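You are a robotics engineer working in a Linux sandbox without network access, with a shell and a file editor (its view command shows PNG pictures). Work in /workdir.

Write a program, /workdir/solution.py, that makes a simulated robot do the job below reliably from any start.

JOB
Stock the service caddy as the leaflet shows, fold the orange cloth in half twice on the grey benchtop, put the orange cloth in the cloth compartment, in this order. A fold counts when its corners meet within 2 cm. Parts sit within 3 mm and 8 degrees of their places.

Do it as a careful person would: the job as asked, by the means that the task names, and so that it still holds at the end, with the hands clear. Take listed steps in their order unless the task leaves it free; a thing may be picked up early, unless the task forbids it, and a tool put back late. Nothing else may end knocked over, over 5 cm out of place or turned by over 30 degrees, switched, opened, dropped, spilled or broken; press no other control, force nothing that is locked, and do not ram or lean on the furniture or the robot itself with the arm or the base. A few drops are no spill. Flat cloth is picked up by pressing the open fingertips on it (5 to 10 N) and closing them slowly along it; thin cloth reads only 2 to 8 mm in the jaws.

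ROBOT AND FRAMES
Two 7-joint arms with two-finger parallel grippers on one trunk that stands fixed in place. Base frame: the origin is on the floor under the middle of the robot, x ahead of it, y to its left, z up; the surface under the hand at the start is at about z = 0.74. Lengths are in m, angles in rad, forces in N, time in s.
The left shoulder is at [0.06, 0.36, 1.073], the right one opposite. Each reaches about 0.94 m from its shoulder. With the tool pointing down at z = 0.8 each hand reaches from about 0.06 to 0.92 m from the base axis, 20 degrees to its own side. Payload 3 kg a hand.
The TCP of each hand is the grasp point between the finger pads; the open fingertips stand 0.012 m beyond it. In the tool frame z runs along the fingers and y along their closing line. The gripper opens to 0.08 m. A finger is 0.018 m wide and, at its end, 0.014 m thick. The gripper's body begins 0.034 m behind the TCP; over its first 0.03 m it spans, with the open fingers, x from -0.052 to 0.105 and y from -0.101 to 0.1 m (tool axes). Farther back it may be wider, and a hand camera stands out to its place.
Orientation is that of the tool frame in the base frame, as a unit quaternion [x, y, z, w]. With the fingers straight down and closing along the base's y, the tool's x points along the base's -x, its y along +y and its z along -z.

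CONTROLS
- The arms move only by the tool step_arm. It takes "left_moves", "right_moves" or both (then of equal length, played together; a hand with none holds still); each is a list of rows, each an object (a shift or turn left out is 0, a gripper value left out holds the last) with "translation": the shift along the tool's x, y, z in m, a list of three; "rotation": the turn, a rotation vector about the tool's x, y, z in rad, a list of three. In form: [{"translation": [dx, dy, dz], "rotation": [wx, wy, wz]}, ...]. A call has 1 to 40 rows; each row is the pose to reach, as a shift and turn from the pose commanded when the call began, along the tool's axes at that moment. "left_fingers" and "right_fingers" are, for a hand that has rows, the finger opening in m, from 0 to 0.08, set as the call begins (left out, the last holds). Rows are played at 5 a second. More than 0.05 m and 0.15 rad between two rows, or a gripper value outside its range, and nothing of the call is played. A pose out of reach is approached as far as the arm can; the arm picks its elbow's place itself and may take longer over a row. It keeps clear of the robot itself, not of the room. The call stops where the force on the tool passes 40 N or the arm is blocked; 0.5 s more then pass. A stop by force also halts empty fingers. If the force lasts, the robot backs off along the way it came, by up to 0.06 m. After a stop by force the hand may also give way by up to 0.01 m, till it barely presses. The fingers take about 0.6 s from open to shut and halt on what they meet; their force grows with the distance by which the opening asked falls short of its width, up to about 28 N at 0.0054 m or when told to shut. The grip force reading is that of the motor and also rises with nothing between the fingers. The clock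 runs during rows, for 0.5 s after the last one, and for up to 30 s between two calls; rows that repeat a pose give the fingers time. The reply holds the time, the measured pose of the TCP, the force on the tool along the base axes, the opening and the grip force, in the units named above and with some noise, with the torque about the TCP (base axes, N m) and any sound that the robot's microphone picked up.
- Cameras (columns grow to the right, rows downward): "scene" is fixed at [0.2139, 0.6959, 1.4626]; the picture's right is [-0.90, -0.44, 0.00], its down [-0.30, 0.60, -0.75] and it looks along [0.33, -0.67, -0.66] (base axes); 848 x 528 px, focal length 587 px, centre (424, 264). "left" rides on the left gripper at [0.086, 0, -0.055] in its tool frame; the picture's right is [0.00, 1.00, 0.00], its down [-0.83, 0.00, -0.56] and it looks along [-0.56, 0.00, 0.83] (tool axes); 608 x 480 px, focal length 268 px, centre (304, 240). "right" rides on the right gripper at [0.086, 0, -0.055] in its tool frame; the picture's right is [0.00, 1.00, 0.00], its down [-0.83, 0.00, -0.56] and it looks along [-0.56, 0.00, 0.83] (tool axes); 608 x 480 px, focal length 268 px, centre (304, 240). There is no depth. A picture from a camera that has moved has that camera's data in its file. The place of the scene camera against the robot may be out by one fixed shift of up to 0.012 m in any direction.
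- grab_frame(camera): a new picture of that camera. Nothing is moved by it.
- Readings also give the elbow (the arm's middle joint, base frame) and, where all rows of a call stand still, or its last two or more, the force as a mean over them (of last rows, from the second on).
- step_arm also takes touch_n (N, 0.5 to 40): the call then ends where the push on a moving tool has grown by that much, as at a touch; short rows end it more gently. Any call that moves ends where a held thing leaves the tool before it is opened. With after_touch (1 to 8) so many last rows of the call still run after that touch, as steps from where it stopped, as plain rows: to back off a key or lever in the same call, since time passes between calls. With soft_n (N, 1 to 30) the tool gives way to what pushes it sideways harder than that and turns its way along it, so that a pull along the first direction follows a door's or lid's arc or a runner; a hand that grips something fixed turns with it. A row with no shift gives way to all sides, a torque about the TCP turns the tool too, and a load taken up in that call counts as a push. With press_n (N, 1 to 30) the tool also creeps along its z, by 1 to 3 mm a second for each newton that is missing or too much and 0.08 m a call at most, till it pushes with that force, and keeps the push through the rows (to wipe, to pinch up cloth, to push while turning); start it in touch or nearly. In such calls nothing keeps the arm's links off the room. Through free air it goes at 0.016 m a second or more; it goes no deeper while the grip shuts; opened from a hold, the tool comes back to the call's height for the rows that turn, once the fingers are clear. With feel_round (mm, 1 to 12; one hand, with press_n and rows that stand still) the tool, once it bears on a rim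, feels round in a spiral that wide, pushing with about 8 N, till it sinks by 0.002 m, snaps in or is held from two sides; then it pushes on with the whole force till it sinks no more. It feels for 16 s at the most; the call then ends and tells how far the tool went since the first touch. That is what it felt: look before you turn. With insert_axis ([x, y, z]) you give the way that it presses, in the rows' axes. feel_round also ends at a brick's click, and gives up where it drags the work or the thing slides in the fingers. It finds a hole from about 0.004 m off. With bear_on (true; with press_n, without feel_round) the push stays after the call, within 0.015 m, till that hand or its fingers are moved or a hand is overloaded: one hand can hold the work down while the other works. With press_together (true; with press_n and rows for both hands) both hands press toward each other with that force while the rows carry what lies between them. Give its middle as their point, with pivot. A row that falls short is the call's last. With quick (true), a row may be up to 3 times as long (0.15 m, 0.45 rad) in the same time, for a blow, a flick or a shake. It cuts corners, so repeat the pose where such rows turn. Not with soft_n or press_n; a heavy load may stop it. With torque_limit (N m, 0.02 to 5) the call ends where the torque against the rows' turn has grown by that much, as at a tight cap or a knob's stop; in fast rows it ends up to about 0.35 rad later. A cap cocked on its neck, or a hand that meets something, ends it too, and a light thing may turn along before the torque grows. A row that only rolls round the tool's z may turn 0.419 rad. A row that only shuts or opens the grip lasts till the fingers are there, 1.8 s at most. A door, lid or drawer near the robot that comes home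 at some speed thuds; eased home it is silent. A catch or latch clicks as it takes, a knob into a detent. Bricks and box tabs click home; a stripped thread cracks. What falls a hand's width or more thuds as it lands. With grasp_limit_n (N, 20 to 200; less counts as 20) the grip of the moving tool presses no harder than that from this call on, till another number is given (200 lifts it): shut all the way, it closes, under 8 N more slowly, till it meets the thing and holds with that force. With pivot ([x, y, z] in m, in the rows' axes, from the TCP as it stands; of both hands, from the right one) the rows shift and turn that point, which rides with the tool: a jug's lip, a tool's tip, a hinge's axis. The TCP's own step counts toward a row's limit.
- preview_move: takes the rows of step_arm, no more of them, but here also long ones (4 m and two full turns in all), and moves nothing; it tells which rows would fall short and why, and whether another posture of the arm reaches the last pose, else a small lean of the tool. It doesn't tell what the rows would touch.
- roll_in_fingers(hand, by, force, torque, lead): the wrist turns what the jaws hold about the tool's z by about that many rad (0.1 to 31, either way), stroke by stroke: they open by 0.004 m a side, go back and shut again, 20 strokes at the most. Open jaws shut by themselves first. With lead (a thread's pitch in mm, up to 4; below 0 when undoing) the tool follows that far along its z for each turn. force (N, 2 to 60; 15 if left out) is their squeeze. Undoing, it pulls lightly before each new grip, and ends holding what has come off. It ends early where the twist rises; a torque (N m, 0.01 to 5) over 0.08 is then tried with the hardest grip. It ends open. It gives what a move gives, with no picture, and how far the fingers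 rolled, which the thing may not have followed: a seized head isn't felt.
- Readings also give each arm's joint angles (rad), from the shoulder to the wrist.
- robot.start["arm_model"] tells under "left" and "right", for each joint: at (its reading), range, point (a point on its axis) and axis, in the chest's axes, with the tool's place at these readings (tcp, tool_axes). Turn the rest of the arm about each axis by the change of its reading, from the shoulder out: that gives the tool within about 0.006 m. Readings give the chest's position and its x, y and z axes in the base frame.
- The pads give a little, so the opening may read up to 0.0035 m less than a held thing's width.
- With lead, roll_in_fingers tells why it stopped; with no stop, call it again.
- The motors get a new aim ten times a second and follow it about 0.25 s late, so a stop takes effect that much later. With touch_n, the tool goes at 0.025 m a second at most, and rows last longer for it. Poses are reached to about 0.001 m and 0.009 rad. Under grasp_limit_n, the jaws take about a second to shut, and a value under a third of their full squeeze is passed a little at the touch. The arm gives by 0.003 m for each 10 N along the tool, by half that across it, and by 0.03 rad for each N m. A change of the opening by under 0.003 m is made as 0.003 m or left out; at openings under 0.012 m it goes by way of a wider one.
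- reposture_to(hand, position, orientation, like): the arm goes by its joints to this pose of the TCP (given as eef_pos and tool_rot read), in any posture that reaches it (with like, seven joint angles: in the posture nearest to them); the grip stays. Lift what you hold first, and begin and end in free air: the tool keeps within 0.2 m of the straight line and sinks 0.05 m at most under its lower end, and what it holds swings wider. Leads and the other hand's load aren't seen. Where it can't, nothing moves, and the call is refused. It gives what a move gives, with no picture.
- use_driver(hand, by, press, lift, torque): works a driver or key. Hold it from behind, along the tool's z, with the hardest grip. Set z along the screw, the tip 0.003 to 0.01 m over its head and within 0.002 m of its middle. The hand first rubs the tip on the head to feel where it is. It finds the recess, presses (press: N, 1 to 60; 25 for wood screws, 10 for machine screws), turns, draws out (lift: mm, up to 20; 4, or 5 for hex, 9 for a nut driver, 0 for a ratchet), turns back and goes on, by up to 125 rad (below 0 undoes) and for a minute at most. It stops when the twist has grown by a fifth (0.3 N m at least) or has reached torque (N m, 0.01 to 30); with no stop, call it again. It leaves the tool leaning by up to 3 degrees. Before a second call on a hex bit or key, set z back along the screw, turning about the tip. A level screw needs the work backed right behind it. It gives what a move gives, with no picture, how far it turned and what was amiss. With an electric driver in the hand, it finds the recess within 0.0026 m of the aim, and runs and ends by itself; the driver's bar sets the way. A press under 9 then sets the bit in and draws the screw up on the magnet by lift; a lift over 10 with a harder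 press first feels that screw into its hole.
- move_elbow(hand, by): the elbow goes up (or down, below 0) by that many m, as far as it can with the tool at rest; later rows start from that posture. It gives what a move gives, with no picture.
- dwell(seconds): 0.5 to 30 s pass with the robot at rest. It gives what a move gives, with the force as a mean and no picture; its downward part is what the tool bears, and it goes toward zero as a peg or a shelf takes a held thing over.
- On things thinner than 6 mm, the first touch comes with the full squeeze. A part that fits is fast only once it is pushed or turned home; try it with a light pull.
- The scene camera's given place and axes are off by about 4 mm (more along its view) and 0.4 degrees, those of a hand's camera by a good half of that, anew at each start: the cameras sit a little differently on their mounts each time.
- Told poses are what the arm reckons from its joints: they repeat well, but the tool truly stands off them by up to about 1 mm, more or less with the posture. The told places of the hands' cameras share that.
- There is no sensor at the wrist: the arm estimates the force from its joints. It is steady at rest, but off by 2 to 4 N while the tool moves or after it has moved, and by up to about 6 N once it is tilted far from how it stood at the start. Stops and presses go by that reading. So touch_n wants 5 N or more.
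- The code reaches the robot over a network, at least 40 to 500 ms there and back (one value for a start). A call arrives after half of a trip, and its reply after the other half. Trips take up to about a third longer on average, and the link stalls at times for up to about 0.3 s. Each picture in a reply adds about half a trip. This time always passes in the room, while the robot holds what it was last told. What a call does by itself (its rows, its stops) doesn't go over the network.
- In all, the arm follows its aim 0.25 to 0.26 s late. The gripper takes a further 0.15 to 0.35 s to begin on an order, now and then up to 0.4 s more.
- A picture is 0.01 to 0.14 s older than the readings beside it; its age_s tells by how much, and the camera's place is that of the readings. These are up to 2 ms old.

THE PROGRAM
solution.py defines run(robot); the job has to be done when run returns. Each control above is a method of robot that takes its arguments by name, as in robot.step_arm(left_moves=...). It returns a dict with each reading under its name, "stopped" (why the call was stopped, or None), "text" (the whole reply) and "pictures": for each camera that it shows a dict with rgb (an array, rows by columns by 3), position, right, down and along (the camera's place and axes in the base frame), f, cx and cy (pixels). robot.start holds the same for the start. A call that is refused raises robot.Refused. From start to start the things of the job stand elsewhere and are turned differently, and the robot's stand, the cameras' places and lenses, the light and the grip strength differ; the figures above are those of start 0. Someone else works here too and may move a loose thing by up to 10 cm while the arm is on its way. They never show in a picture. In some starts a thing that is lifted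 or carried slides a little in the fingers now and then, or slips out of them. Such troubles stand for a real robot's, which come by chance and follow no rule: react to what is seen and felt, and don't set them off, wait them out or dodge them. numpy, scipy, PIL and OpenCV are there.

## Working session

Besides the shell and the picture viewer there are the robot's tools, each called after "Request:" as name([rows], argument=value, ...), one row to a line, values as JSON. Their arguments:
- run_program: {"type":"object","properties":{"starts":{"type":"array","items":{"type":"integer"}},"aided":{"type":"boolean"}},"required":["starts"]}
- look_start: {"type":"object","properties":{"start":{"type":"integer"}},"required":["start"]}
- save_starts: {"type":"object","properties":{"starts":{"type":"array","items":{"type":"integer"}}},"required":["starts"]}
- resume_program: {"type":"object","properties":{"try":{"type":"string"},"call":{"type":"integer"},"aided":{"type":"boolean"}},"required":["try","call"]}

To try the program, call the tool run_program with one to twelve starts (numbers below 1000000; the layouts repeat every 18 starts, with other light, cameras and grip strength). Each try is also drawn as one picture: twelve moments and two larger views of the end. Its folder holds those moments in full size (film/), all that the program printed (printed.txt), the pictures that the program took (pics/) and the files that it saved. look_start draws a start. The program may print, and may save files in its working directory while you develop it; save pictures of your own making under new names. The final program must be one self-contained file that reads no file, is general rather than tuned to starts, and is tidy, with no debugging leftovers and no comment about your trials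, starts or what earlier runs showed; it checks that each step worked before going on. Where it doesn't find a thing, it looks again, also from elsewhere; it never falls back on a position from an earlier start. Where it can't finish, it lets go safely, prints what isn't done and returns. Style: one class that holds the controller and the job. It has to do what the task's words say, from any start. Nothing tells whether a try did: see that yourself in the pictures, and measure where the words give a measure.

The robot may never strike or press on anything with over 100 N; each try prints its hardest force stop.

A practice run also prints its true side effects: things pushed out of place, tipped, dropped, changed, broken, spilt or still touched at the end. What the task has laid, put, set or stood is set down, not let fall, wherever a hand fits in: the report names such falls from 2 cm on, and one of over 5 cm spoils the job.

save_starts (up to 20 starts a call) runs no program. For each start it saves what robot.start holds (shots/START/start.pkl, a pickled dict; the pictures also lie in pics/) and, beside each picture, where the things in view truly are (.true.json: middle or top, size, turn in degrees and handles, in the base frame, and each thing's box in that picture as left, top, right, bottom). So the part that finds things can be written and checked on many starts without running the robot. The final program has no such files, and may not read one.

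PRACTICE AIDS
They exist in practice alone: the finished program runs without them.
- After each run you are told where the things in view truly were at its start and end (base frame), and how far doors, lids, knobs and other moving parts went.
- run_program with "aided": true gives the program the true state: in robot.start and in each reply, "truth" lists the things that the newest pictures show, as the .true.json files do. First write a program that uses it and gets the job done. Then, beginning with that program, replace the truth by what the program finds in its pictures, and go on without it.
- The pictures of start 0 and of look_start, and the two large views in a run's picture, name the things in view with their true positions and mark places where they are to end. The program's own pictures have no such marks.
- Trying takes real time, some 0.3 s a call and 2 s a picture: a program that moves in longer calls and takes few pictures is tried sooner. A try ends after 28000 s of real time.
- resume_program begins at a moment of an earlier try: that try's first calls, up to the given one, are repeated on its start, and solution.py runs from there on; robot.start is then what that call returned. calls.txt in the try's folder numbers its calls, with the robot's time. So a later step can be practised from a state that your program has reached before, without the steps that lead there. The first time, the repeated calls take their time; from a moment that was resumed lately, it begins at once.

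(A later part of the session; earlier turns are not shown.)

```bash
cd /workdir; cat src/f_cloth.py
```

```text
    # ------------------------------------------------------------ handling the cloth

    def free_top(self):
        """The corners (near right, far left) of the benchtop between its edges, the leaflet and the caddy."""
        foot = carry(self.leaflet, lattice([0], [-LEAFLET_WIDTH / 2, LEAFLET_WIDTH / 2], [0]))[:, 0].mean()
        right = carry(self.caddy, rectangle(CADDY_SIZE))[:, 1].max()
        near, left, _ = carry(self.bench, [-BENCH_SIZE[0] / 2, BENCH_SIZE[1] / 2, 0])
        return np.array([near, right]), np.array([min(foot, near + 0.42), left])

    def over(self, spot, height=0.0):
        """The TCP's place when the fingertips are this high over a spot of the bench."""
        return np.r_[spot[:2], self.table + FINGERTIP + height]

    def aloof(self, poses):
        """Poses above these, from which the hands come to them and to which they withdraw."""
        aside = 0.08 * (len(poses) - 1)
        return kept_apart({hand: pose_at(self.over(pose[:2] + [0, SIDE[hand] * aside], 0.16), pose[3])
                           for hand, pose in poses.items()})

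    def passable(self, stops, margin=0.005):
        """Whether the hands can go through these poses without coming near the room or each other."""
        for a, b in zip(stops, stops[1:]):
            count = max(steps_between(a[hand], b[hand], 0.03, 0.25) for hand in a)
            tracks = {hand: np.linspace(a[hand], b[hand], count + 1)[1:] for hand in a}
            if any(self.clearance(hand, track, PINCH, "cloth", True) < margin for hand, track in tracks.items()):
                return False
            if len(a) > 1 and any(arms_gap(dict(zip(tracks, poses))) < 0.02 for poses in zip(*tracks.values())):
                return False
        return True

    def follow(self, stops, step=0.04, **options):
        """Take the hands through a list of poses by hand. True if they arrive."""
        return (self.move({hand: [stop[hand] for stop in stops] for hand in stops[0]}, step, **options)
                and all(self.near(hand, pose, 0.008) for hand, pose in stops[-1].items()))

    def outline(self, views, height=0.002):
        """The outline of the orange patch that the views show at a height over the bench; None if there is none."""
        parts = [carry(self.places[thing.name], thing.points) for thing in PARTS if thing.name in self.stocked]
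        views = [without(view, parts) for view in views]
        low, high = self.free_top()
        axes = [np.arange(a, b, 0.001) for a, b in zip(low - [0.02, 0.24], high + [0.1, 0.06])]
        spots = lattice(*axes, [self.table + height])
        shown = np.fmin.reduce([sample(likeness(view, "orange"), pixels(view, spots)) for view in views])
        self.views = views
        return traced(shown.reshape(len(axes[0]), -1) > 0.5, spots[0, :2], 0.001)

    def unwind(self, hand):
        """Bring an arm whose shoulder has wound up back to the posture it began in."""
        first = np.array(self.robot.start[hand + "_joint angles"])
        for _ in range(2):
            joints = np.array(self.reading[hand + "_joint angles"])
            if (np.abs(joints - first)[:3] < (1.1, 0.6, 1.1)).all():
                return
            try:
                self.reading = self.robot.reposture_to(hand=hand, position=self.reading[hand + "_eef_pos"],
                                                       orientation=self.reading[hand + "_tool_rot"], like=first.tolist())
            except self.robot.Refused:
                self.reading = self.robot.move_elbow(hand=hand, by=0.2)
            self.log("unwound", hand, joints, self.reading[hand + "_joint angles"], self.pose(hand), self.reading["stopped"])

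    def overview(self):
        """Pictures of the free benchtop from both hands."""
        low, high = self.free_top()
        goals = {hand: viewing(np.r_[(low + high) / 2 + [0, SIDE[hand] * 0.16], self.table], 0.36, 0, -0.25) for hand in HANDS}
        risen = {hand: shifted(self.pose(hand), UP * max(0, self.table + 0.17 - self.pose(hand)[2])) for hand in HANDS}
        self.follow([risen, goals], grips={hand: PINCH for hand in HANDS})
        for hand in HANDS:
            if self.pose(hand)[2] > self.table + 0.2:
                self.unwind(hand)
        return [self.look(hand) for hand in HANDS]

    def see_cloth(self):
        return self.outline(self.overview())

    def pinch_options(self, hand, spot, yaw):
        """The ways to pinch at a spot that the room allows, the best first: upright and with this yaw."""
        reach, found = spot - SHOULDER[hand][:2], []
        for turn, pitch in itertools.product(np.arange(-8, 8) * math.pi / 8, (0, 0.2, 0.4, 0.55, -0.2, -0.35)):
            pose = tool_pose(hand, tool_place(pose_at(self.over(spot), yaw + turn, pitch)))
            twist = SIDE[hand] * (pose[3] - 0.6 * heading(reach)) + 0.4
            tips = carry(tool_place(pose), np.vstack(fingers(PINCH, np.zeros((1, 3)))))
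            if (abs(twist) < 1.9 and self.edge_distance(tips).min() > 0
                    and self.clearance(hand, [pose, shifted(pose, UP * 0.03)], PINCH, "cloth") > 0.008):
                cost = abs(wrap(turn, 0, math.pi)) + 2 * abs(pitch) + 0.3 * abs(twist) + 3 * np.linalg.norm(reach)
                found.append(Bag(hand=hand, pose=pose, cost=cost, balls=hand_balls(hand, pose)))
        return sorted(found, key=lambda option: option.cost)

    def pinch_poses(self, holds):
        """The best poses, by hand, to pinch the cloth at one or two spots; None if there are none."""
        choices = []
        for hands in itertools.permutations(HANDS, len(holds)):
            if sum(SIDE[hand] * spot[1] for hand, (spot, _) in zip(hands, holds)) > -0.04 or len(holds) == 1:
                choices += itertools.product(*[self.pinch_options(hand, *hold) for hand, hold in zip(hands, holds)])
        choices = (choice for choice in sorted(choices, key=lambda options: sum(option.cost for option in options))
                   if len(choice) == 1 or gap_between(choice[0].balls, choice[1].balls) > ELBOW_ROOM)
        for choice in itertools.islice(choices, 8):
            poses = {option.hand: option.pose for option in choice}
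            if self.passable([{hand: self.pose(hand) for hand in poses}, self.aloof(poses), lifted(poses, 0.03)]):
                return poses
        return None

    def pinch(self, poses):
        """Pinch the cloth up with these hands. If one of them misses it, all let go."""
        for hand in set(HANDS) - set(poses):
            self.park(hand)
        taken = self.follow([self.aloof(poses), lifted(poses, 0.03)], grips={hand: PINCH for hand in poses})
        for hand, pose in poses.items():
            taken = taken and (self.gather(hand, pose, PINCH) or self.gather(hand, pose, PINCH + 0.014))
        if not taken:
            self.release(list(poses))
        return taken

    def touch_cloth(self, hand, pose, opening):
        """Set the open fingertips on the cloth with a light push."""
        if abs(self.opening(hand) - opening) > 0.005:
            self.move({hand: [shifted(pose, UP * 0.03)]}, 0.015)
            self.grip({hand: opening}, 4)
        self.move({hand: [shifted(pose, UP * 0.003)]}, 0.005, touch_n=10)
        self.grip({hand: opening}, 3, press_n=CLOTH_PRESS)

    def holds_cloth(self, hand):
        return 0.001 < self.opening(hand) < 0.015

    def gather(self, hand, pose, opening):
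        """Press the open fingertips on the cloth and close them along it. True if they hold it."""
        self.touch_cloth(hand, pose, opening)
        self.grip({hand: 0}, 2, press_n=CLOTH_PRESS)
        if self.reading["stopped"]:
            self.grip({hand: 0})
        return self.holds_cloth(hand)

    def release(self, hands, opening=PINCH):
        """Open the fingers, high enough for their tips to clear the bench, and withdraw them."""
        poses = {hand: self.pose(hand) for hand in hands}
        sunk = {hand: self.table + 0.002 - carry(tool_place(pose), np.vstack(fingers(opening, PAD)))[:, 2].min()
                for hand, pose in poses.items()}
        self.move({hand: [shifted(pose, UP * max(0, sunk[hand]))] * 4 for hand, pose in poses.items()},
                  grips={hand: opening for hand in hands})
        self.follow([lifted(poses, 0.025), lifted(poses, 0.05), self.aloof(poses)])

    def lead(self, stops, step=0.025):
        """Take the held cloth through these poses. If that fails, it is put down over the bench."""
        hands = list(stops[0])
        if self.follow(stops, step) and all(self.opening(hand) > 0.0005 for hand in hands):
            return True
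        low, high = self.free_top()
        poses = {hand: self.pose(hand) for hand in hands}
        middle = np.mean([pose[:2] for hand, pose in poses.items() if self.opening(hand) > 0.0005] or [low], axis=0)
        shift = np.clip(middle, low + 0.13, high - 0.13) - middle
        spots = {hand: np.clip(pose[:2] + shift, low + 0.03, high - 0.09) for hand, pose in poses.items()}
        self.follow([kept_apart({hand: pose_at(self.over(spots[hand], max(0.04, share * (pose[2] - self.table))), pose[3])
                                 for hand, pose in poses.items()}) for share in (1, 0.5, 0)], 0.025)
        self.release(hands)
        return False

    def hang(self, hands, bulk, spot, length, yaw=None, slack=0.03):
        """Peel the held cloth off the bench from over its bulk, till it hangs free over the spot."""
        start = {hand: self.pose(hand) for hand in hands}
        middle = np.mean([pose[:2] for pose in start.values()], axis=0)
        turn = wrap(math.pi / 2 - heading(start["left"] - start["right"])) if len(hands) > 1 else 0.0
        bulk = np.clip(bulk, *[corner + inset for corner, inset in zip(self.free_top(), (0.1, -0.1))])
        course = np.array([np.r_[middle, 0.02, 0], np.r_[(middle + bulk) / 2, 0.3 * length, 0.2],
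                           np.r_[(middle + 3 * bulk) / 4, 0.6 * length, 0.5],
                           np.r_[(bulk + spot) / 2, 0.9 * length, 0.8], np.r_[spot, length, 1]])
        stops = [lifted(start, 0.02)]
        for x, y, height, share in subdivided(course, 3):
            poses = {}
            for hand, pose in start.items():
                goal = SIDE[hand] * np.clip(SIDE[hand] * (pose[3] + turn), -2.0, 0.9) if yaw is None else yaw
                offset = carry(place((x, y, 0), share * turn), np.r_[(pose[:2] - middle) * (1 - slack * share), 0])
                poses[hand] = pose_at(self.over(offset, height), pose[3] + share * (goal - pose[3]),
                                      *pose[4:] * max(0, 1 - 3 * share))
            stops.append(kept_apart(poses))
        return self.lead(stops + stops[-1:] * 6)

    def trail(self, hands, way, course):
        """Take the hands, as they stand to each other, this way through a course of (distance, height)."""
        start = {hand: self.pose(hand) for hand in hands}
        return self.lead([kept_apart({hand: pose_at(self.over(pose[:2] + distance * np.array(way), height), pose[3])
                                      for hand, pose in start.items()}) for distance, height in course], 0.02)

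    def take_cloth(self, plans):
        """Pinch the cloth as the first of these plans that the room allows has it. Returns that plan, or None."""
        for plan in plans:
            poses = self.pinch_poses(plan.holds)
            if poses is not None:
                plan.hands = list(poses)
                self.log("PLAN", plan)
                return plan if self.pinch(poses) else None
        return None

    def tip_plans(self, ring, way=(0, 0), inset=0.023):
        """Single spots to pinch: first the tips that are sharp, stick out and lie this way."""
        def merit(tip):
            out = ring[tip[0]] - ring.mean(0)
            return 3 * np.linalg.norm(out) + 5 * out @ way - 0.5 * max(0.0, tip[1] - 1.6) + 0.1 * self.chance.normal()

        indices = [index for index, _ in sorted(tips_of(ring), key=merit, reverse=True)] + list(range(0, len(ring), 30))
        return [Bag(kind="tip", holds=[tip_hold(ring, index, inset)]) for index in indices]

    def shift_cloth(self):
        """Lift the cloth off whatever it may hide, and heap it up on the freest spot of the bench."""
        ring = self.see_cloth()
        plan = None if ring is None else self.take_cloth(self.tip_plans(ring))
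        if plan is None:
            return False
        (hand,), bulk, (low, high) = plan.hands, ring.mean(0), self.free_top()
        spots = block(np.r_[low + 0.13, self.table + 0.02], np.r_[high - [0.1, 0.13], self.table + 0.02], 0.01)
        spot = spots[np.argmax(np.minimum(self.room(spots), np.linalg.norm(spots[:, :2] - bulk, axis=1) - 0.09))]
        if self.hang([hand], bulk, bulk, 0.395, -SIDE[hand] * 0.6):
            if self.trail([hand], spot[:2] - self.pose(hand)[:2], ((0, 0.45), (1, 0.45), (1, 0.25), (1, 0.05))):
                self.release([hand])
        self.mishap, self.refuted = True, []
        return True

    # ------------------------------------------------------------ opening the cloth

    def opening_plans(self, ring, done):
        """The ways to open the cloth further after the steps done, the best first.

        Hung from a tip, the cloth trails a corner. Hung taut between two hands and combed, it
        trails a corner or a whole hem, and that is where it is taken next.
        """
        last, plans = done[-1], []
        openness = signed_area(ring) / CLOTH_SIDE**2
        if last in ("stocking", "mishap") and openness < 0.6:
            return self.tip_plans(ring, self.chance.normal(size=2))
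        if last in ("second fold", "stowing"):
            return self.tip_plans(ring, (-1, -1), 0.045)
        hem = near_hem(ring, ring)
        if hem.whole and last not in HANDS:
            spots = hem_spots(hem, 0.034 if last == "first fold" else HEM_INSET)
            spots[0] = spots[0] + hem.along * max(0, 0.014 - self.edge_distance(np.r_[spots[0], 0]))
            plans.append(Bag(kind="edge" if last == "first fold" else "hem", hem=hem,
                             holds=[(spot, heading(hem.along)) for spot in spots]))
        if done[-(2 if openness < 0.5 else 5):].count("combing") < (2 if openness < 0.5 else 5):
            plans += [Bag(kind="edge", holds=[tip_hold(ring, index) for index in pair])
                      for pair in tip_pairs(ring, (0, SIDE[last] / 10) if last in HANDS else (-1, 0))[:8]]
        return plans + self.tip_plans(ring)

    def draw_out(self, hand, bulk):
        """Hang the cloth from one tip on this hand's side and lay it across the bench: its lowest corner trails."""
        low, high = self.free_top()
        spot = np.array([max(0.42, low[0] + 0.15), high[1] - 0.04 if hand == "left" else low[1] + 0.05])
        return self.hang([hand], bulk, spot, 0.395, -SIDE[hand] * 0.6) and self.trail([hand], (0, -SIDE[hand]), DRAW_OUT)

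    def abreast(self, span, course):
        """Poses for the hands, spanned as they are, through a course of (distance from the near edge, height, pitch)."""
        edge = self.free_top()[0][0]
        return [kept_apart({hand: pose_at(self.over((edge + distance, span.middle + SIDE[hand] * span.width / 2), height),
                                          span.yaws[hand], *pitch) for hand in HANDS}) for distance, height, *pitch in course]

    def comb(self, bulk, middle, slack):
        """Hang the cloth taut between the hands, lower it before the bench and draw it up over the edge.

        Returns how the hands span it, or None if it was put down.
        """
        if not self.hang(HANDS, bulk, np.array([self.free_top()[0][0] + HANGING[0], middle]), HANGING[1]):
            return None
        span = Bag(middle=middle, width=0.38, yaws={hand: self.pose(hand)[3] for hand in HANDS})
        self.follow(self.abreast(span, [HANGING]), 0.005, touch_n=7)
        span.width = self.pose("left")[1] - self.pose("right")[1] - slack
        self.log("#s%.0f" % (1e3 * span.width))
        return span if self.lead(self.abreast(span, (HANGING,) + COMB)) else None

    def lay_out(self, bulk):
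        """Comb the held cloth and lay it down, as far toward the leaflet as there is room."""
        low, high = self.free_top()
        span = self.comb(bulk, np.clip(0, low[1] + 0.28, high[1] - 0.24), 0.01)
        if span is None:
            return False
        for end in np.arange(0.3, 0.15, -0.01):
            stops = self.abreast(span, ((0.2, 0.12), (min(0.22, end), 0.12), (min(0.27, end), 0.06), (end, 0.008)))
            if self.passable(stops, 0.02):
                break
        return self.lead(stops)

    def open_cloth(self, ring, done):
        """Work the cloth open by one step, and fold it if it lies square. Returns the name of that step."""
        plan, bulk = self.take_cloth(self.opening_plans(ring, done)), ring.mean(0)
        if plan is None:
            return "mishap"
        if plan.kind == "hem":
            return self.fold_once(bulk, plan.hem.neat)
        step, laid = (plan.hands[0], self.draw_out(plan.hands[0], bulk)) if plan.kind == "tip" else ("combing", self.lay_out(bulk))
        if laid:
            self.release(plan.hands)
        return step if laid else "mishap"

    # ------------------------------------------------------------ folding and stowing the cloth

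    def fold_once(self, bulk, neat):
        """Comb the cloth by the bench's left edge, and carry the held hem back onto the one that trails.

        Unless both hems are neat, the held one is put down short of the other. Returns the name of the step.
        """
        low, high = self.free_top()
        middle = high[1] + JUT - CLOTH_SIDE / 2
        for _ in range(4):
            span = self.comb(bulk, middle, TUNE.slack)
            if span is None or not self.lead(self.abreast(span, HALF_LAY), 0.02):
                return "mishap"
            rings = [self.outline([self.look(hand)]) for hand in HANDS]
            hem = None if any(ring is None for ring in rings) else near_hem(*rings)
            self.log("trailing", hem)
            if not (neat and hem is not None and hem.neat):
                break
            jut = -self.edge_distance(np.r_[hem.left.tip + 0.056 * square_to(hem.along), 0])
            self.log("#j%.0f" % (1e3 * jut))
            if abs(jut - JUT) < 0.009:
                return self.fold_back(hem, span)
            bulk, middle = np.array([low[0] + 0.17, middle]), middle + np.clip(JUT - jut, -0.03, 0.03)
        if not self.lead(self.abreast(span, LAY_SHORT), 0.02):
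            return "mishap"
        self.release(HANDS)
        return "hem"

    def fold_back(self, hem, span):
        turn = wrap(heading(hem.along) + math.pi / 2)
        middle = (hem.left.tip + hem.right.tip) / 2
        self.log("#m%.0f,%.0f t%.0f" % (1e3 * (middle[0] - self.free_top()[0][0]), 1e3 * (middle[1] - span.middle), np.degrees(turn)))
        stops = [kept_apart({hand: pose_at(self.over(middle + (distance + TUNE.flap) * square_to(hem.along)
                                                     - SIDE[hand] * span.width / 2 * hem.along, height), span.yaws[hand] + turn)
                             for hand in HANDS}) for distance, height in FOLD_BACK]
        if not self.lead(stops, 0.02):
            return "mishap"
        self.release(HANDS)
        return "first fold"

    def fold_again(self, corners):
        """Clamp the oblong's left end beside the bench and turn it over onto the right end. True if it was let go there."""
        hand, (far_left, near_left, near_right, far_right) = "left", corners
        end, target = far_left + TUNE.share * (near_left - far_left), far_right + TUNE.share * (near_right - far_right)
        way, yaw, last_yaw = unit(target - end), heading(far_left - near_left), heading(far_right - near_right)
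        leaf = -self.edge_distance(np.r_[end, 0]) - CLAMP_GAP
        self.log("#leaf %.0f" % (1e3 * leaf))
        if not 0.007 < leaf < 0.034:
            return False
        span = math.dist(end, target) - 2 * leaf

        def stop(distance, height, roll):
            tips = np.r_[target - (leaf + distance) * way, self.table + height]
            return {hand: backed(pose_at(tips, last_yaw + (yaw - last_yaw) * distance / span, 0, roll), FINGERTIP)}

        self.park("right")
        above, beside = stop(span + 0.1, 0.22, -0.8), stop(span + 0.04, 0.002, -math.pi / 2)
        approach = [above, stop(span + 0.06, 0.032, -math.pi / 2), beside]
        clamped = (self.follow(approach, grips={hand: 0.06})
                   and self.follow([stop(span, 0.002, -math.pi / 2)] * 2, 0.01, touch_n=12))
        if clamped:
            self.grip({hand: 0})
        if not (clamped and self.holds_cloth(hand)):
            self.grip({hand: 0.06})
            self.follow(approach[::-1])
            return False
        arc = [(span * (1 + math.cos(turn)) / 2, 0.45 * span * math.sin(turn), turn - math.pi / 2)
               for turn in np.linspace(0, 1.3, 8)[1:]]
        if not self.lead([stop(*point) for point in arc + list(TURN_OVER)], 0.02):
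            return False
        self.grip({hand: 0.05}, 4)
        pose = self.pose(hand)
        self.move({hand: [backed(pose, 0.03), shifted(backed(pose, 0.05), UP * 0.08)]}, 0.02)
        return True

    def stow(self, corners):
        """Take the square by its fold and trail it into the compartment. True if it was let go there."""
        hand, (far, near), way = "right", corners[:2], square_to(unit(corners[1] - corners[0]))
        inner, yaw = far + 0.55 * (near - far) + 0.03 * way, heading(far - near)
        pose = pose_at(self.over(inner - PINCH / 2 * way), yaw)
        self.park("left")
        if not self.follow([self.aloof({hand: pose}), lifted({hand: pose}, 0.03)], grips={hand: PINCH}):
            return False
        # Only the outer finger travels, so that it sweeps up all layers and the inner one shears none.
        self.touch_cloth(hand, pose, PINCH)
        for width in (0.033, 0.026, 0.019, 0):
            pose = pose_at(np.r_[inner - max(width, 0.008) / 2 * way, self.pose(hand)[2]], yaw)
            self.move({hand: [pose] * 2}, grips={hand: width}, press_n=CLOTH_PRESS)
        if self.reading["stopped"]:
            self.grip({hand: 0})
        if not self.holds_cloth(hand):
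            self.release([hand])
            return False
        poses = [pose_at(self.over(pose[:2] + distance * way, height), yaw) for distance, height in PEEL]
        poses += [pose_at(self.over(carry(self.caddy, np.r_[np.add(COMPARTMENT_MIDDLE, (-0.007, distance)), 0]), height),
                          heading(self.caddy[:2, 0]), 0, roll) for distance, height, roll in STOW]
        if not self.lead([{hand: at_ease(hand, pose)} for pose in poses], 0.02):
            return False
        self.release([hand], 0.03)
        return True

    def stowed(self):
        """Whether a look from above shows the cloth as a square inside its compartment."""
        middle = carry(self.caddy, np.r_[COMPARTMENT_MIDDLE, 0])
        view = self.view_from("right", [at_ease("right", viewing(middle, distance, 0, -0.45)) for distance in (0.26, 0.3, 0.35)])
        ring = None if view is None else self.outline([view], 0.01)
        if ring is None or oblong_of(ring, CLOTH_SIDE / 2, CLOTH_SIDE / 2, 0.025) is None:
            return False
        local = carry(np.linalg.inv(self.caddy), np.c_[ring, np.full(len(ring), self.table)])
        return np.abs(local[:, :2] - COMPARTMENT_MIDDLE).max() < COMPARTMENT_SIZE / 2 + 0.002

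    def pack_cloth(self, done=None):
        """Fold the cloth twice and stow it. Where a step has not come out right, the folding begins anew."""
        bench, share = refine(self.overview(), self.bench, bench_outline, (0.003, 0.003, 0, 0, 0, 0.005), (4, 2, 1.5), True)
        self.log("#bench %.2f" % share, self.bench[:2, 3], bench[:2, 3], heading(bench[:2, 0]))
        if share > 0.5:
            self.bench = bench
        done = done or ["stocking"]
        for _ in range(70):
            ring = self.see_cloth()
            if ring is None:
                continue
            oblong, square = [oblong_of(ring, CLOTH_SIDE / 2, long, TUNE.tol) for long in (CLOTH_SIDE, CLOTH_SIDE / 2)]
            if done[-1] == "first fold" and oblong is not None:
                done.append("second fold" if self.fold_again(oblong) else "hem")
            elif done[-1] == "second fold" and square is not None:
                done.append("stowing")
                if self.stow(square) and self.stowed():
                    return
            else:
                done.append(self.open_cloth(ring, done))
        raise RuntimeError("the cloth could not be folded and stowed")
```

```bash
cd /workdir; cat src/c_see.py | sed -n 215,381p; cat src/z_run.py
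```

```text
                camera, matrix = arrange(scaled[1:] * spread, view)
                gaps.append(((project(camera, view.focal, carry(matrix, points)) - edges) * normals).sum(1))
            return np.concatenate(gaps) + 0.15 * scaled[0]

        def cost(scaled):
            gaps = misses(scaled)
            return np.r_[np.sign(gaps) * reach / 3 * np.sqrt(np.log1p((3 * gaps / reach) ** 2)), scaled]

        scaled = least_squares(cost, np.r_[swell, state / spread], max_nfev=12).x
        state, swell = scaled[1:] * spread, scaled[0]
        share = np.dot(np.abs(misses(scaled)) < 1.0, weights) / sum(in_sight)
    return state, share


def refine(views, matrix, outline, spread, reaches, bright_inside=False, axes=None):
    """The place near the given one that fits best, and the share of its outline that is met.

    spread holds the expected shift and turn along and about the given axes (else the base's).
    """
    spread = np.asarray(spread, float)
    free = spread > 0
    pivot = place(matrix[:3, 3]) if axes is None else axes

    def moved(state):
        full = np.zeros(6)
        full[free] = state
        return pivot @ place(full[:3], full[3:]) @ np.linalg.inv(pivot) @ matrix

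    state, share = fit_edges(views, lambda s, view: (view.camera, moved(s)), outline, spread[free], reaches,
                             bright_inside)
    return moved(state), share


def distinct(scored, count, apart):
    """The best few of (score, place) pairs that lie apart from each other."""
    best = []
    for _, matrix in sorted(scored, key=lambda pair: -pair[0]):
        if len(best) < count and all(np.linalg.norm(matrix[:3, 3] - other[:3, 3]) > apart for other in best):
            best.append(matrix)
    return best


def sweep(views, feature, inside, outside, origins, yaws, count=1):
    """Among level places, those where the feature is highest inside as against outside."""
    scored = []
    images = [feature(view).astype(np.float32) for view in views]
    for yaw in yaws:
        turn = place((0, 0, 0), yaw)
        contrast = np.hstack([sample(image, pixels(view, carry(turn, inside) + origins[:, None]))
                              - sample(image, pixels(view, carry(turn, outside) + origins[:, None]))
                              for view, image in zip(views, images)])
        scores = np.nan_to_num(mean_seen(np.clip(contrast, -1, 1), 0.25), nan=-1)
        scored += [(scores[i], place(origins[i], yaw)) for i in np.argsort(-scores)[:20 * count]]
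    return distinct(scored, count, 0.025)


# ---------------------------------------------------------------- the cloth's outline

def traced(mask, origin, pitch):
    """The outline of the largest patch in a map, counter-clockwise, with a point every 2 mm."""
    rings = cv2.findContours(mask.astype(np.uint8), cv2.RETR_EXTERNAL, cv2.CHAIN_APPROX_NONE)[0]
    ring = max(rings, key=cv2.contourArea, default=np.zeros((0, 1, 2)))[:, 0, ::-1] * pitch + origin
    if len(ring) < 40:
        return None
    ring = gaussian_filter1d(ring[::1 if signed_area(ring) > 0 else -1], 1.5, axis=0, mode="wrap")
    length = np.r_[0, np.cumsum(np.linalg.norm(ring - np.roll(ring, -1, 0), axis=1))]
    marks = np.arange(0, length[-1], 0.002)
    return np.stack([np.interp(marks, length[:-1], values, period=length[-1]) for values in ring.T], 1)


def cross(a, b):
    return a[..., 0] * b[..., 1] - a[..., 1] * b[..., 0]


def square_to(way):
    """The direction a quarter turn to the left of this one."""
    return np.array([-way[1], way[0]])


def signed_area(ring):
    return cross(ring, np.roll(ring, -1, 0)).sum() / 2


def stretch_of(ring, first, last):
    return ring[np.arange(first, last + 1) % len(ring)]


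def line_through(points):
    """The middle and direction of the line that fits the points, and their largest distance from it."""
    middle = points.mean(0)
    direction = np.linalg.svd(points - middle, full_matrices=False)[2][0]
    direction *= np.sign(direction @ (points[-1] - points[0]) + 1e-9)
    return middle, direction, np.abs(cross(points - middle, direction)).max()


def meeting(line, other):
    (p, d, _), (q, e, _) = line, other
    return p + d * cross(q - p, e) / cross(d, e)


def tip_hold(ring, index, inset=0.023):
    """Where to pinch a tip of the outline, and the heading across which the fingers close best."""
    inward = square_to(unit(ring[(index + 15) % len(ring)] - ring[index - 15]))
    return ring[index] + inset * inward, heading(inward)


def tips_of(ring):
    """The outline's convex corners, each as its index and its inner angle."""
    ahead, behind = [unit(np.roll(ring, -k, 0) - ring) for k in (12, -12)]
    angles = np.arctan2(cross(ahead, behind), (ahead * behind).sum(1)) % (2 * math.pi)
    return [(i, angles[i]) for i in np.flatnonzero((angles < 2.9) & (angles == minimum_filter1d(angles, 21, mode="wrap")))]


def corner_of(ring, way):
    """The corner that is foremost this way. If it is square, its tip is where the edges would meet.

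    side is the direction of the edge that follows it, lack how far the cloth stays from the tip.
    """
    index = np.argmax(ring @ way)
    after, before = [line_through(stretch_of(ring, index + a, index + b)) for a, b in ((14, 40), (-40, -14))]
    square = cross(before[1], after[1]) > math.cos(0.3) and max(before[2], after[2]) < 0.005
    tip = meeting(before, after) if square else ring[index]
    return Bag(index=index, square=square, tip=tip, side=after[1], lack=np.linalg.norm(ring - tip, axis=1).min())


def tip_pairs(ring, way):
    """Pairs of tips, one of them foremost this way; first those that are likeliest to be the ends of one hem."""
    found, behind = [], (ring @ way).max() - ring @ way
    for (i, first), (j, second) in itertools.permutations(tips_of(ring), 2):
        chord, between = ring[j] - ring[i], stretch_of(ring, i, i + (j - i) % len(ring))
        length = np.linalg.norm(chord)
        if length > 0.14 and len(between) <= len(ring) / 2 + 1:
            faults = (0.7 * (max(0, first - 1.7) + max(0, second - 1.7)), 5 * abs(length - 0.27),
                      10 * min(line_through(between)[2], 0.03), 0.4 * abs(chord[0]) / length,
                      12 * min(behind[[i, j]]), max(behind[[i, j]]))
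            found.append((sum(faults), (i, j)))
    return [pair for _, pair in sorted(found)]


def near_hem(left_ring, right_ring):
    """The near edge between its corners. It is whole if it is one hem, and neat if no corner is turned up."""
    left, right = corner_of(left_ring, (-1, 0.7)), corner_of(right_ring, (-1, -0.7))
    width = math.dist(left.tip, right.tip)
    whole = left.square and right.square and abs(width - CLOTH_SIDE) < 0.014
    return Bag(left=left, right=right, width=width, along=unit(right.tip - left.tip), whole=whole,
               neat=whole and max(left.lack, right.lack) < TUNE.lack)


def hem_spots(hem, inset):
    """The spots for the left and the right hand, so far inside a hem."""
    inward = inset * square_to(hem.along)
    return [hem.left.tip + inward + TUNE.side * hem.along, hem.right.tip + inward - TUNE.side * hem.along]


def oblong_of(ring, short, long, tolerance):
    """Where the sides of the outline meet, counter-clockwise from the far left; None unless it is such an oblong."""
    box = cv2.boxPoints(cv2.minAreaRect(ring.astype(np.float32)))
    box = box[::1 if signed_area(box) > 0 else -1]
    box = np.roll(box, -np.argmax(box.sum(1)), 0)
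    ends = (ring @ unit(unit(box - np.roll(box, 1, 0)) + unit(box - np.roll(box, -1, 0))).T).argmax(0)
    tips, counts = ring[ends], (np.roll(ends, -1) - ends) % len(ring)
    sides = np.linalg.norm(tips - np.roll(tips, -1, 0), axis=1)
    misses = np.r_[sides - [short, long, short, long], np.linalg.norm(tips[:2] - tips[2:], axis=1) - math.hypot(short, long)]
    if np.abs(misses).max() > tolerance or signed_area(ring) < 0.93 * signed_area(tips):
        return None
    lines = [line_through(stretch_of(ring, end + 10, end + count - 10)) for end, count in zip(ends, counts)]
    return np.array([meeting(a, b) for a, b in zip(lines[-1:] + lines, lines)])

    # ------------------------------------------------------------ the job

    def run(self):
        self.survey()
        self.scan()
        for thing in PARTS:
            self.stock(thing)


def run(robot):
    CaddyJob(robot).run()
```

```bash
cd /workdir; cat src/d_ctrl.py
```

```text
class CaddyJob:
    """The controller of the two arms and the job that it does."""

    def __init__(self, robot):
        self.robot = robot
        self.reading = robot.start
        self.mount = {hand: np.eye(4) for hand in HANDS}
        self.grey = {}
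        self.table = BENCH_HEIGHT
        self.bench = self.caddy = self.leaflet = None
        self.places, self.last_seen, self.refuted, self.barred = {}, {}, [], []
        self.mishap = False
        self.stocked = set()
        self.held = {hand: None for hand in HANDS}
        self.heap = np.zeros((0, 3))
        self.chance = np.random.default_rng(0)

    # ------------------------------------------------------------ moving

    def tool(self, hand):
        turn = Rotation.from_quat(self.reading[hand + "_tool_rot"]).as_rotvec()
        return place(self.reading[hand + "_eef_pos"], turn)

    def pose(self, hand):
        return tool_pose(hand, self.tool(hand))

    def opening(self, hand):
        return self.reading[hand + "_grip_width"]

    def rows(self, hand, poses):
        back = np.linalg.inv(self.tool(hand))
        steps = [back @ tool_place(pose) for pose in poses]
        return [{"translation": m[:3, 3].tolist(), "rotation": Rotation.from_matrix(m[:3, :3]).as_rotvec().tolist()}
                for m in steps]

    def move(self, ways, step=0.04, grips=None, **options):
        """Take each hand through its list of poses, together. False if something stopped them."""
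        tracks = {hand: [self.pose(hand)] for hand in ways}
        for goals in zip(*ways.values()):
            count = max(steps_between(tracks[hand][-1], goal, step) for hand, goal in zip(ways, goals))
            for hand, goal in zip(ways, goals):
                tracks[hand] += list(np.linspace(tracks[hand][-1], goal, count + 1)[1:])
        options.update({hand + "_fingers": float(width) for hand, width in (grips or {}).items()})
        tracks = {hand: track[1:] for hand, track in tracks.items()}
        while any(tracks.values()):
            count = 20 if any(abs(t[:40][-1][3] - t[0][3]) > 2.6 for t in tracks.values()) else 40
            moves = {hand + "_moves": self.rows(hand, track[:count]) for hand, track in tracks.items()}
            self.reading = self.robot.step_arm(**moves, **options)
            if self.reading["stopped"]:
                return False
            tracks = {hand: track[count:] for hand, track in tracks.items()}
            if any(t and np.linalg.norm((t[0] - self.pose(hand))[:3]) > 0.048 for hand, t in tracks.items()):
                return False
        return True

    def grip(self, widths, rows=5, **options):
        options.update({hand + "_fingers": float(width) for hand, width in widths.items()})
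        self.reading = self.robot.step_arm(**{hand + "_moves": [{}] * rows for hand in widths}, **options)

    def near(self, hand, pose, tolerance=0.004):
        gap = self.pose(hand) - pose
        return np.linalg.norm(gap[:3]) < tolerance and np.linalg.norm(wrap(gap[3:])) < 10 * tolerance

    def room(self, points, target=None):
        """How far each point is from the leaflet, the wall and the parts other than a target."""
        gaps = [leaflet_distance(self.leaflet, points), WALL - carry(np.linalg.inv(self.bench), points)[:, 0]]
        if target is not None:
            gaps.append(caddy_distance(self.caddy, points))
        for thing in PARTS:
            if thing.name in self.places and thing is not target:
                gaps += [solid_distance(shape, self.places[thing.name], points) for shape in thing.solids]
        return np.min(gaps, axis=0)

    def clearance(self, hand, poses, opening, target=None, lenient=False):
        """The least gap between the arm and the room over these poses; -1 if one is out of reach."""
        tips = np.vstack(fingers(opening, np.vstack([PAD, KNUCKLE])))
        if self.held[hand] is not None:
            tips = np.vstack([tips, carry(self.held[hand].matrix, self.held[hand].thing.points[::3])])
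        points, radii, lowest = [], [], np.inf
        for pose in poses:
            reached, balls = arm_shape(hand, pose)
            if not reached and not lenient:
                return -1.0
            matrix = tool_place(pose)
            body = carry(matrix, HAND_BODY)
            points += [carry(matrix, tips), body, balls[:, :3]]
            radii += [np.zeros(len(tips) + len(body)), balls[:, 3]]
            lowest = min(lowest, body[:, 2].min(), (balls[:, 2] - balls[:, 3]).min())
        return min((self.room(np.vstack(points), target) - np.concatenate(radii)).min(), lowest - self.table)

    def routes(self, hand, start, goal):
        """Lists of poses to pass between two poses, the plainest first."""
        def raised(pose, z):
            return shifted(pose, UP * max(0.0, z - pose[2]))

        def drawn_back(pose, x):
            return shifted(pose, [min(0.0, x - pose[0]), 0, 0])

        cruise = self.table + 0.095 + (self.held[hand].thing.hold if self.held[hand] else 0.005)
        for z in (cruise, cruise + 0.06):
            a, b = raised(start, z), raised(goal, z)
            yield from ([a, b], [a, np.r_[a[:3], b[3:]], b], [a, np.r_[b[:3], a[3:]], b])
            for x in self.leaflet[0, 3] - np.array([0.0, 0.06, 0.12]):
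                yield [a, drawn_back(a, x), drawn_back(b, x), b]
            middle = np.array([self.leaflet[0, 3] - 0.14, SIDE[hand] * 0.06, z])
            yield [a, np.r_[middle, a[3:]], np.r_[middle, a[3], 0, 0], np.r_[middle, b[3], 0, 0], np.r_[middle, b[3:]], b]
        yield [raised(start, self.table + 0.35), raised(goal, self.table + 0.35)]

    def travel(self, hand, goal, opening=None):
        """Go to a pose in free air, round the leaflet and over everything else."""
        start, width = self.pose(hand), max(self.opening(hand), opening or 0)
        wanted = min(0.015, self.clearance(hand, [start, goal], width, lenient=True) - 0.001)
        best, best_route = -np.inf, None
        for route in self.routes(hand, start, goal):
            corners = [start] + route + [goal]
            poses = np.vstack([np.linspace(a, b, steps_between(a, b, 0.02, 0.2) + 1)[1:]
                               for a, b in zip(corners, corners[1:])])
            gap = self.clearance(hand, poses, width, lenient=True)
            merit = min(0.0, gap - wanted) - 0.002 * sum(not arm_shape(hand, pose)[0] for pose in poses)
            if merit > best and gap > min(wanted, 0.003) - 0.002:
                best, best_route = merit, route
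            if best == 0:
                break
        if best_route is None:
            return False
        arrived = self.move({hand: best_route + [goal]}, grips=None if opening is None else {hand: opening})
        if arrived and not self.near(hand, goal) and self.near(hand, goal, 0.03):
            self.move({hand: [goal, goal]})
        return self.near(hand, goal, 0.008)

    def parking(self, hand):
        return pose_at((0.38, 0.47 if hand == "left" else self.bench[1, 3] - 0.42, self.table + 0.26))

    def park(self, hand):
        if not self.near(hand, self.parking(hand), 0.03):
            self.travel(hand, self.parking(hand))

    # ------------------------------------------------------------ looking

    def look(self, hand):
        """A picture from a hand, with the benchtop's colour as 1 and the hand itself blanked."""
        shot = self.robot.grab_frame(camera=hand)["pictures"][hand]
        told = place(shot["position"])
        told[:3, :3] = Rotation.from_matrix(np.c_[shot["right"], shot["down"], shot["along"]]).as_matrix()
        view = Bag(hand=hand, told=told, camera=told @ self.mount[hand], maps={},
                   focal=np.array([shot["f"], shot["cx"] - 0.5, shot["cy"] - 0.5]),
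                   rgb=cv2.GaussianBlur(shot["rgb"].astype(np.float32), (0, 0), 0.6))
        own = [points for shape in (PAD, np.vstack([PAD[PAD[:, 2] < 0], KNUCKLE]))
               for points in fingers(self.opening(hand), shape)]
        view = without(view, [carry(self.tool(hand), points) for points in own])
        view.rgb[425:] = np.nan
        if self.bench is None:
            spots = block((0.42, -0.24, self.table), (0.55, 0.16, self.table), 0.01)
        else:
            spots = carry(self.bench, block((-0.27, -0.16, 0), (0.27, 0.4, 0), 0.01))
            spots = spots[leaflet_distance(self.leaflet, spots) > 0.02]
        tones = sample(view.rgb, pixels(view, spots))
        tones = tones[np.isfinite(tones[:, 0])]
        tones = tones[np.ptp(tones, axis=1) < 0.3 * tones.max(1, initial=0)]
        if hand in self.grey:
            relative = tones / self.grey[hand]
            tones = tones[(np.ptp(relative, axis=1) < 0.12 * relative.max(1, initial=0)) & (relative[:, 1] > 0.5)]
        if len(tones) > 40:
            self.grey[hand] = np.median(tones, axis=0)
        view.rgb /= self.grey.get(hand, np.nanmedian(view.rgb[::8, ::8], axis=(0, 1)))
        return view

    def find_caddy(self, view, around, span, turn):
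        """The caddy's place within a span and turn of the given one, and the share of its rims met."""
        points, directions = socket_outline()
        rims, holes = [(points + inset * np.cross(UP, directions))[::3] for inset in (0.0018, 0.009)]

        def light_on_dark(v):
            light = np.nan_to_num(v.rgb.mean(2), nan=1.0)
            floor = cv2.morphologyEx(light, cv2.MORPH_OPEN, np.ones((11, 11)))
            return cv2.GaussianBlur((light - floor) * ramp(floor, 0.8, 0.55), (0, 0), 1.0) + 0 * v.rgb[..., 0]

        origins = around[:3, 3] + block((-span, -span, 0), (span, span, 0), 0.003)
        yaws = heading(around[:2, 0]) + np.linspace(-turn, turn, 2 * round(turn / 0.05) + 1)
        rough, = sweep([view], light_on_dark, rims, holes, origins, yaws)
        return refine([view], rough, socket_outline, (0.005, 0.005, 0.005, 0, 0, 0.03), (4, 3, 2), True)

    def find_leaflet(self, views):
        points, directions = leaflet_outline()
        normal = unit(np.array([-LEAFLET_TOP[1], 0, LEAFLET_TOP[0]]))
        inside, outside = [(points + inset * np.cross(normal, directions))[::2] for inset in (0.005, -0.007)]

        def paper(v):
            warmth = np.clip(6 * np.log((v.rgb[..., 0] + 0.1) / (v.rgb[..., 2] + 0.1)), -0.2, 0.4)
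            light = v.rgb[..., 1].clip(0, 1.6)
            return cv2.GaussianBlur(0.2 + warmth * ramp(light, 0.5, 0.9) + 0.4 * light, (0, 0), 1.0)

        origins = lattice(np.arange(0.48, 0.9, 0.006), np.arange(-0.32, 0.15, 0.006), [self.table])
        guesses = sweep(views, paper, inside, outside, origins, np.arange(-0.12, 0.13, 0.03), 4)
        views = [Bag(**{**vars(view), "rgb": np.dstack([paper(view)] * 3)}) for view in views]
        return max((refine(views, guess, leaflet_outline, (0.01, 0.01, 0, 0, 0, 0.03), (9, 5, 3, 2), True)
                    for guess in guesses), key=lambda fit: fit[1])

    def find_bench(self, views):
        points, directions = bench_outline()
        inward = np.cross(UP, directions)
        expected = np.r_[carry(self.caddy, [0.0875, 0.278, 0])[:2], self.table]

        def coolness(v):
            return 4 * np.log((v.rgb[..., 2] + 0.1) / (v.rgb[..., 0] + 0.1)) + v.rgb[..., 1]

        origins = expected + block((-0.1, -0.1, 0), (0.1, 0.1, 0), 0.004)
        rough, = sweep(views, coolness, points + 0.004 * inward, points - 0.004 * inward, origins,
                       [heading(self.caddy[:2, 0])])
        return refine(views, rough, bench_outline, (0.005, 0.005, 0, 0, 0, 0.01), (4, 2), True)

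    def calibrate(self, hand, views, with_caddy):
        """Find how the camera sits on its mount, and with it the caddy, from views of the sockets."""
        mount, caddy, points = self.mount[hand], self.caddy, socket_outline()[0][::6]
        spread = np.r_[0.002, 0.002, 0.003, [0.002] * 3, np.array([0.005, 0.005, 0.001, 0.02]) * (with_caddy or 1e-3)]
        seen = [pixels(view, carry(self.find_caddy(view, caddy, 0.024, 0)[0], points)) for view in views]

        def arrange(state, view):
            return (view.told @ mount @ place(state[:3], state[3:6]),
                    place(state[6:9]) @ caddy @ place((0, 0, 0), state[9]))

        def misses(scaled):
            setups = [arrange(scaled * spread, view) for view in views]
            return np.r_[np.ravel([project(camera, view.focal, carry(matrix, points)) - spots
                                   for (camera, matrix), view, spots in zip(setups, views, seen)]), scaled]

        start = least_squares(misses, np.zeros(len(spread)), loss="soft_l1").x * spread
        state, share = fit_edges(views, arrange, socket_outline, spread, (4, 3, 2, 2), True, start)
        if share > 0.55:
            self.mount[hand] = mount @ place(state[:3], state[3:6])
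            self.caddy = arrange(state, views[0])[1]
            self.table = self.bench[2, 3] = self.leaflet[2, 3] = self.caddy[2, 3]
        return share

    def survey(self):
        """Find the caddy, the leaflet and the bench, and calibrate both hand cameras."""
        self.move({hand: [np.r_[self.pose(hand)[:2], 1.1, self.pose(hand)[3:]]] for hand in HANDS})
        for aside in (0, -0.07, 0.06):
            views = []
            for x, pitch in ((0.44, -0.3), (0.5, 0.4), (0.58, -0.15)):
                self.move({hand: [pose_at((x, SIDE[hand] * 0.26 - 0.08 + aside, 1.1), 0, pitch)] for hand in HANDS})
                views += [self.look(hand) for hand in HANDS]
            self.caddy, caddy_share = self.find_caddy(views[-1], place((0.53, -0.42, self.table)), 0.2, 0.15)
            leaflet, leaflet_share = self.find_leaflet(views)
            bench, bench_share = self.find_bench(views)
            if min(caddy_share, leaflet_share, bench_share) > 0.4:
                break
        else:
            raise RuntimeError("the caddy, the leaflet or the bench cannot be made out")
        self.leaflet, self.bench, self.caddy[2, 3] = leaflet, bench, self.table
        self.park("left")
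        sockets = carry(self.caddy, [0.097, 0, SOCKET_RIM])
        for hand, stands in (("right", ((0.2, 0, -0.35), (0.2, 0, 0.25), (0.19, 1.57, 0.1), (0.19, 2.3, -0.3))),
                             ("left", ((0.3, -1.1, 0.5), (0.24, -1.1, 0.5)))):
            views = []
            for distance, yaw, pitch in stands:
                poses = [viewing(sockets, distance + more, yaw, pitch) for more in np.arange(0, 0.3, 0.02)]
                pose = next((p for p in poses if self.clearance(hand, [p], 0.08) > 0.02), None)
                if pose is not None and self.travel(hand, pose):
                    views.append(self.look(hand))
            if self.calibrate(hand, views, hand == "right") <= 0.55 and hand == "right":
                raise RuntimeError("the sockets cannot be measured")
            if hand == "right":
                self.park(hand)
```

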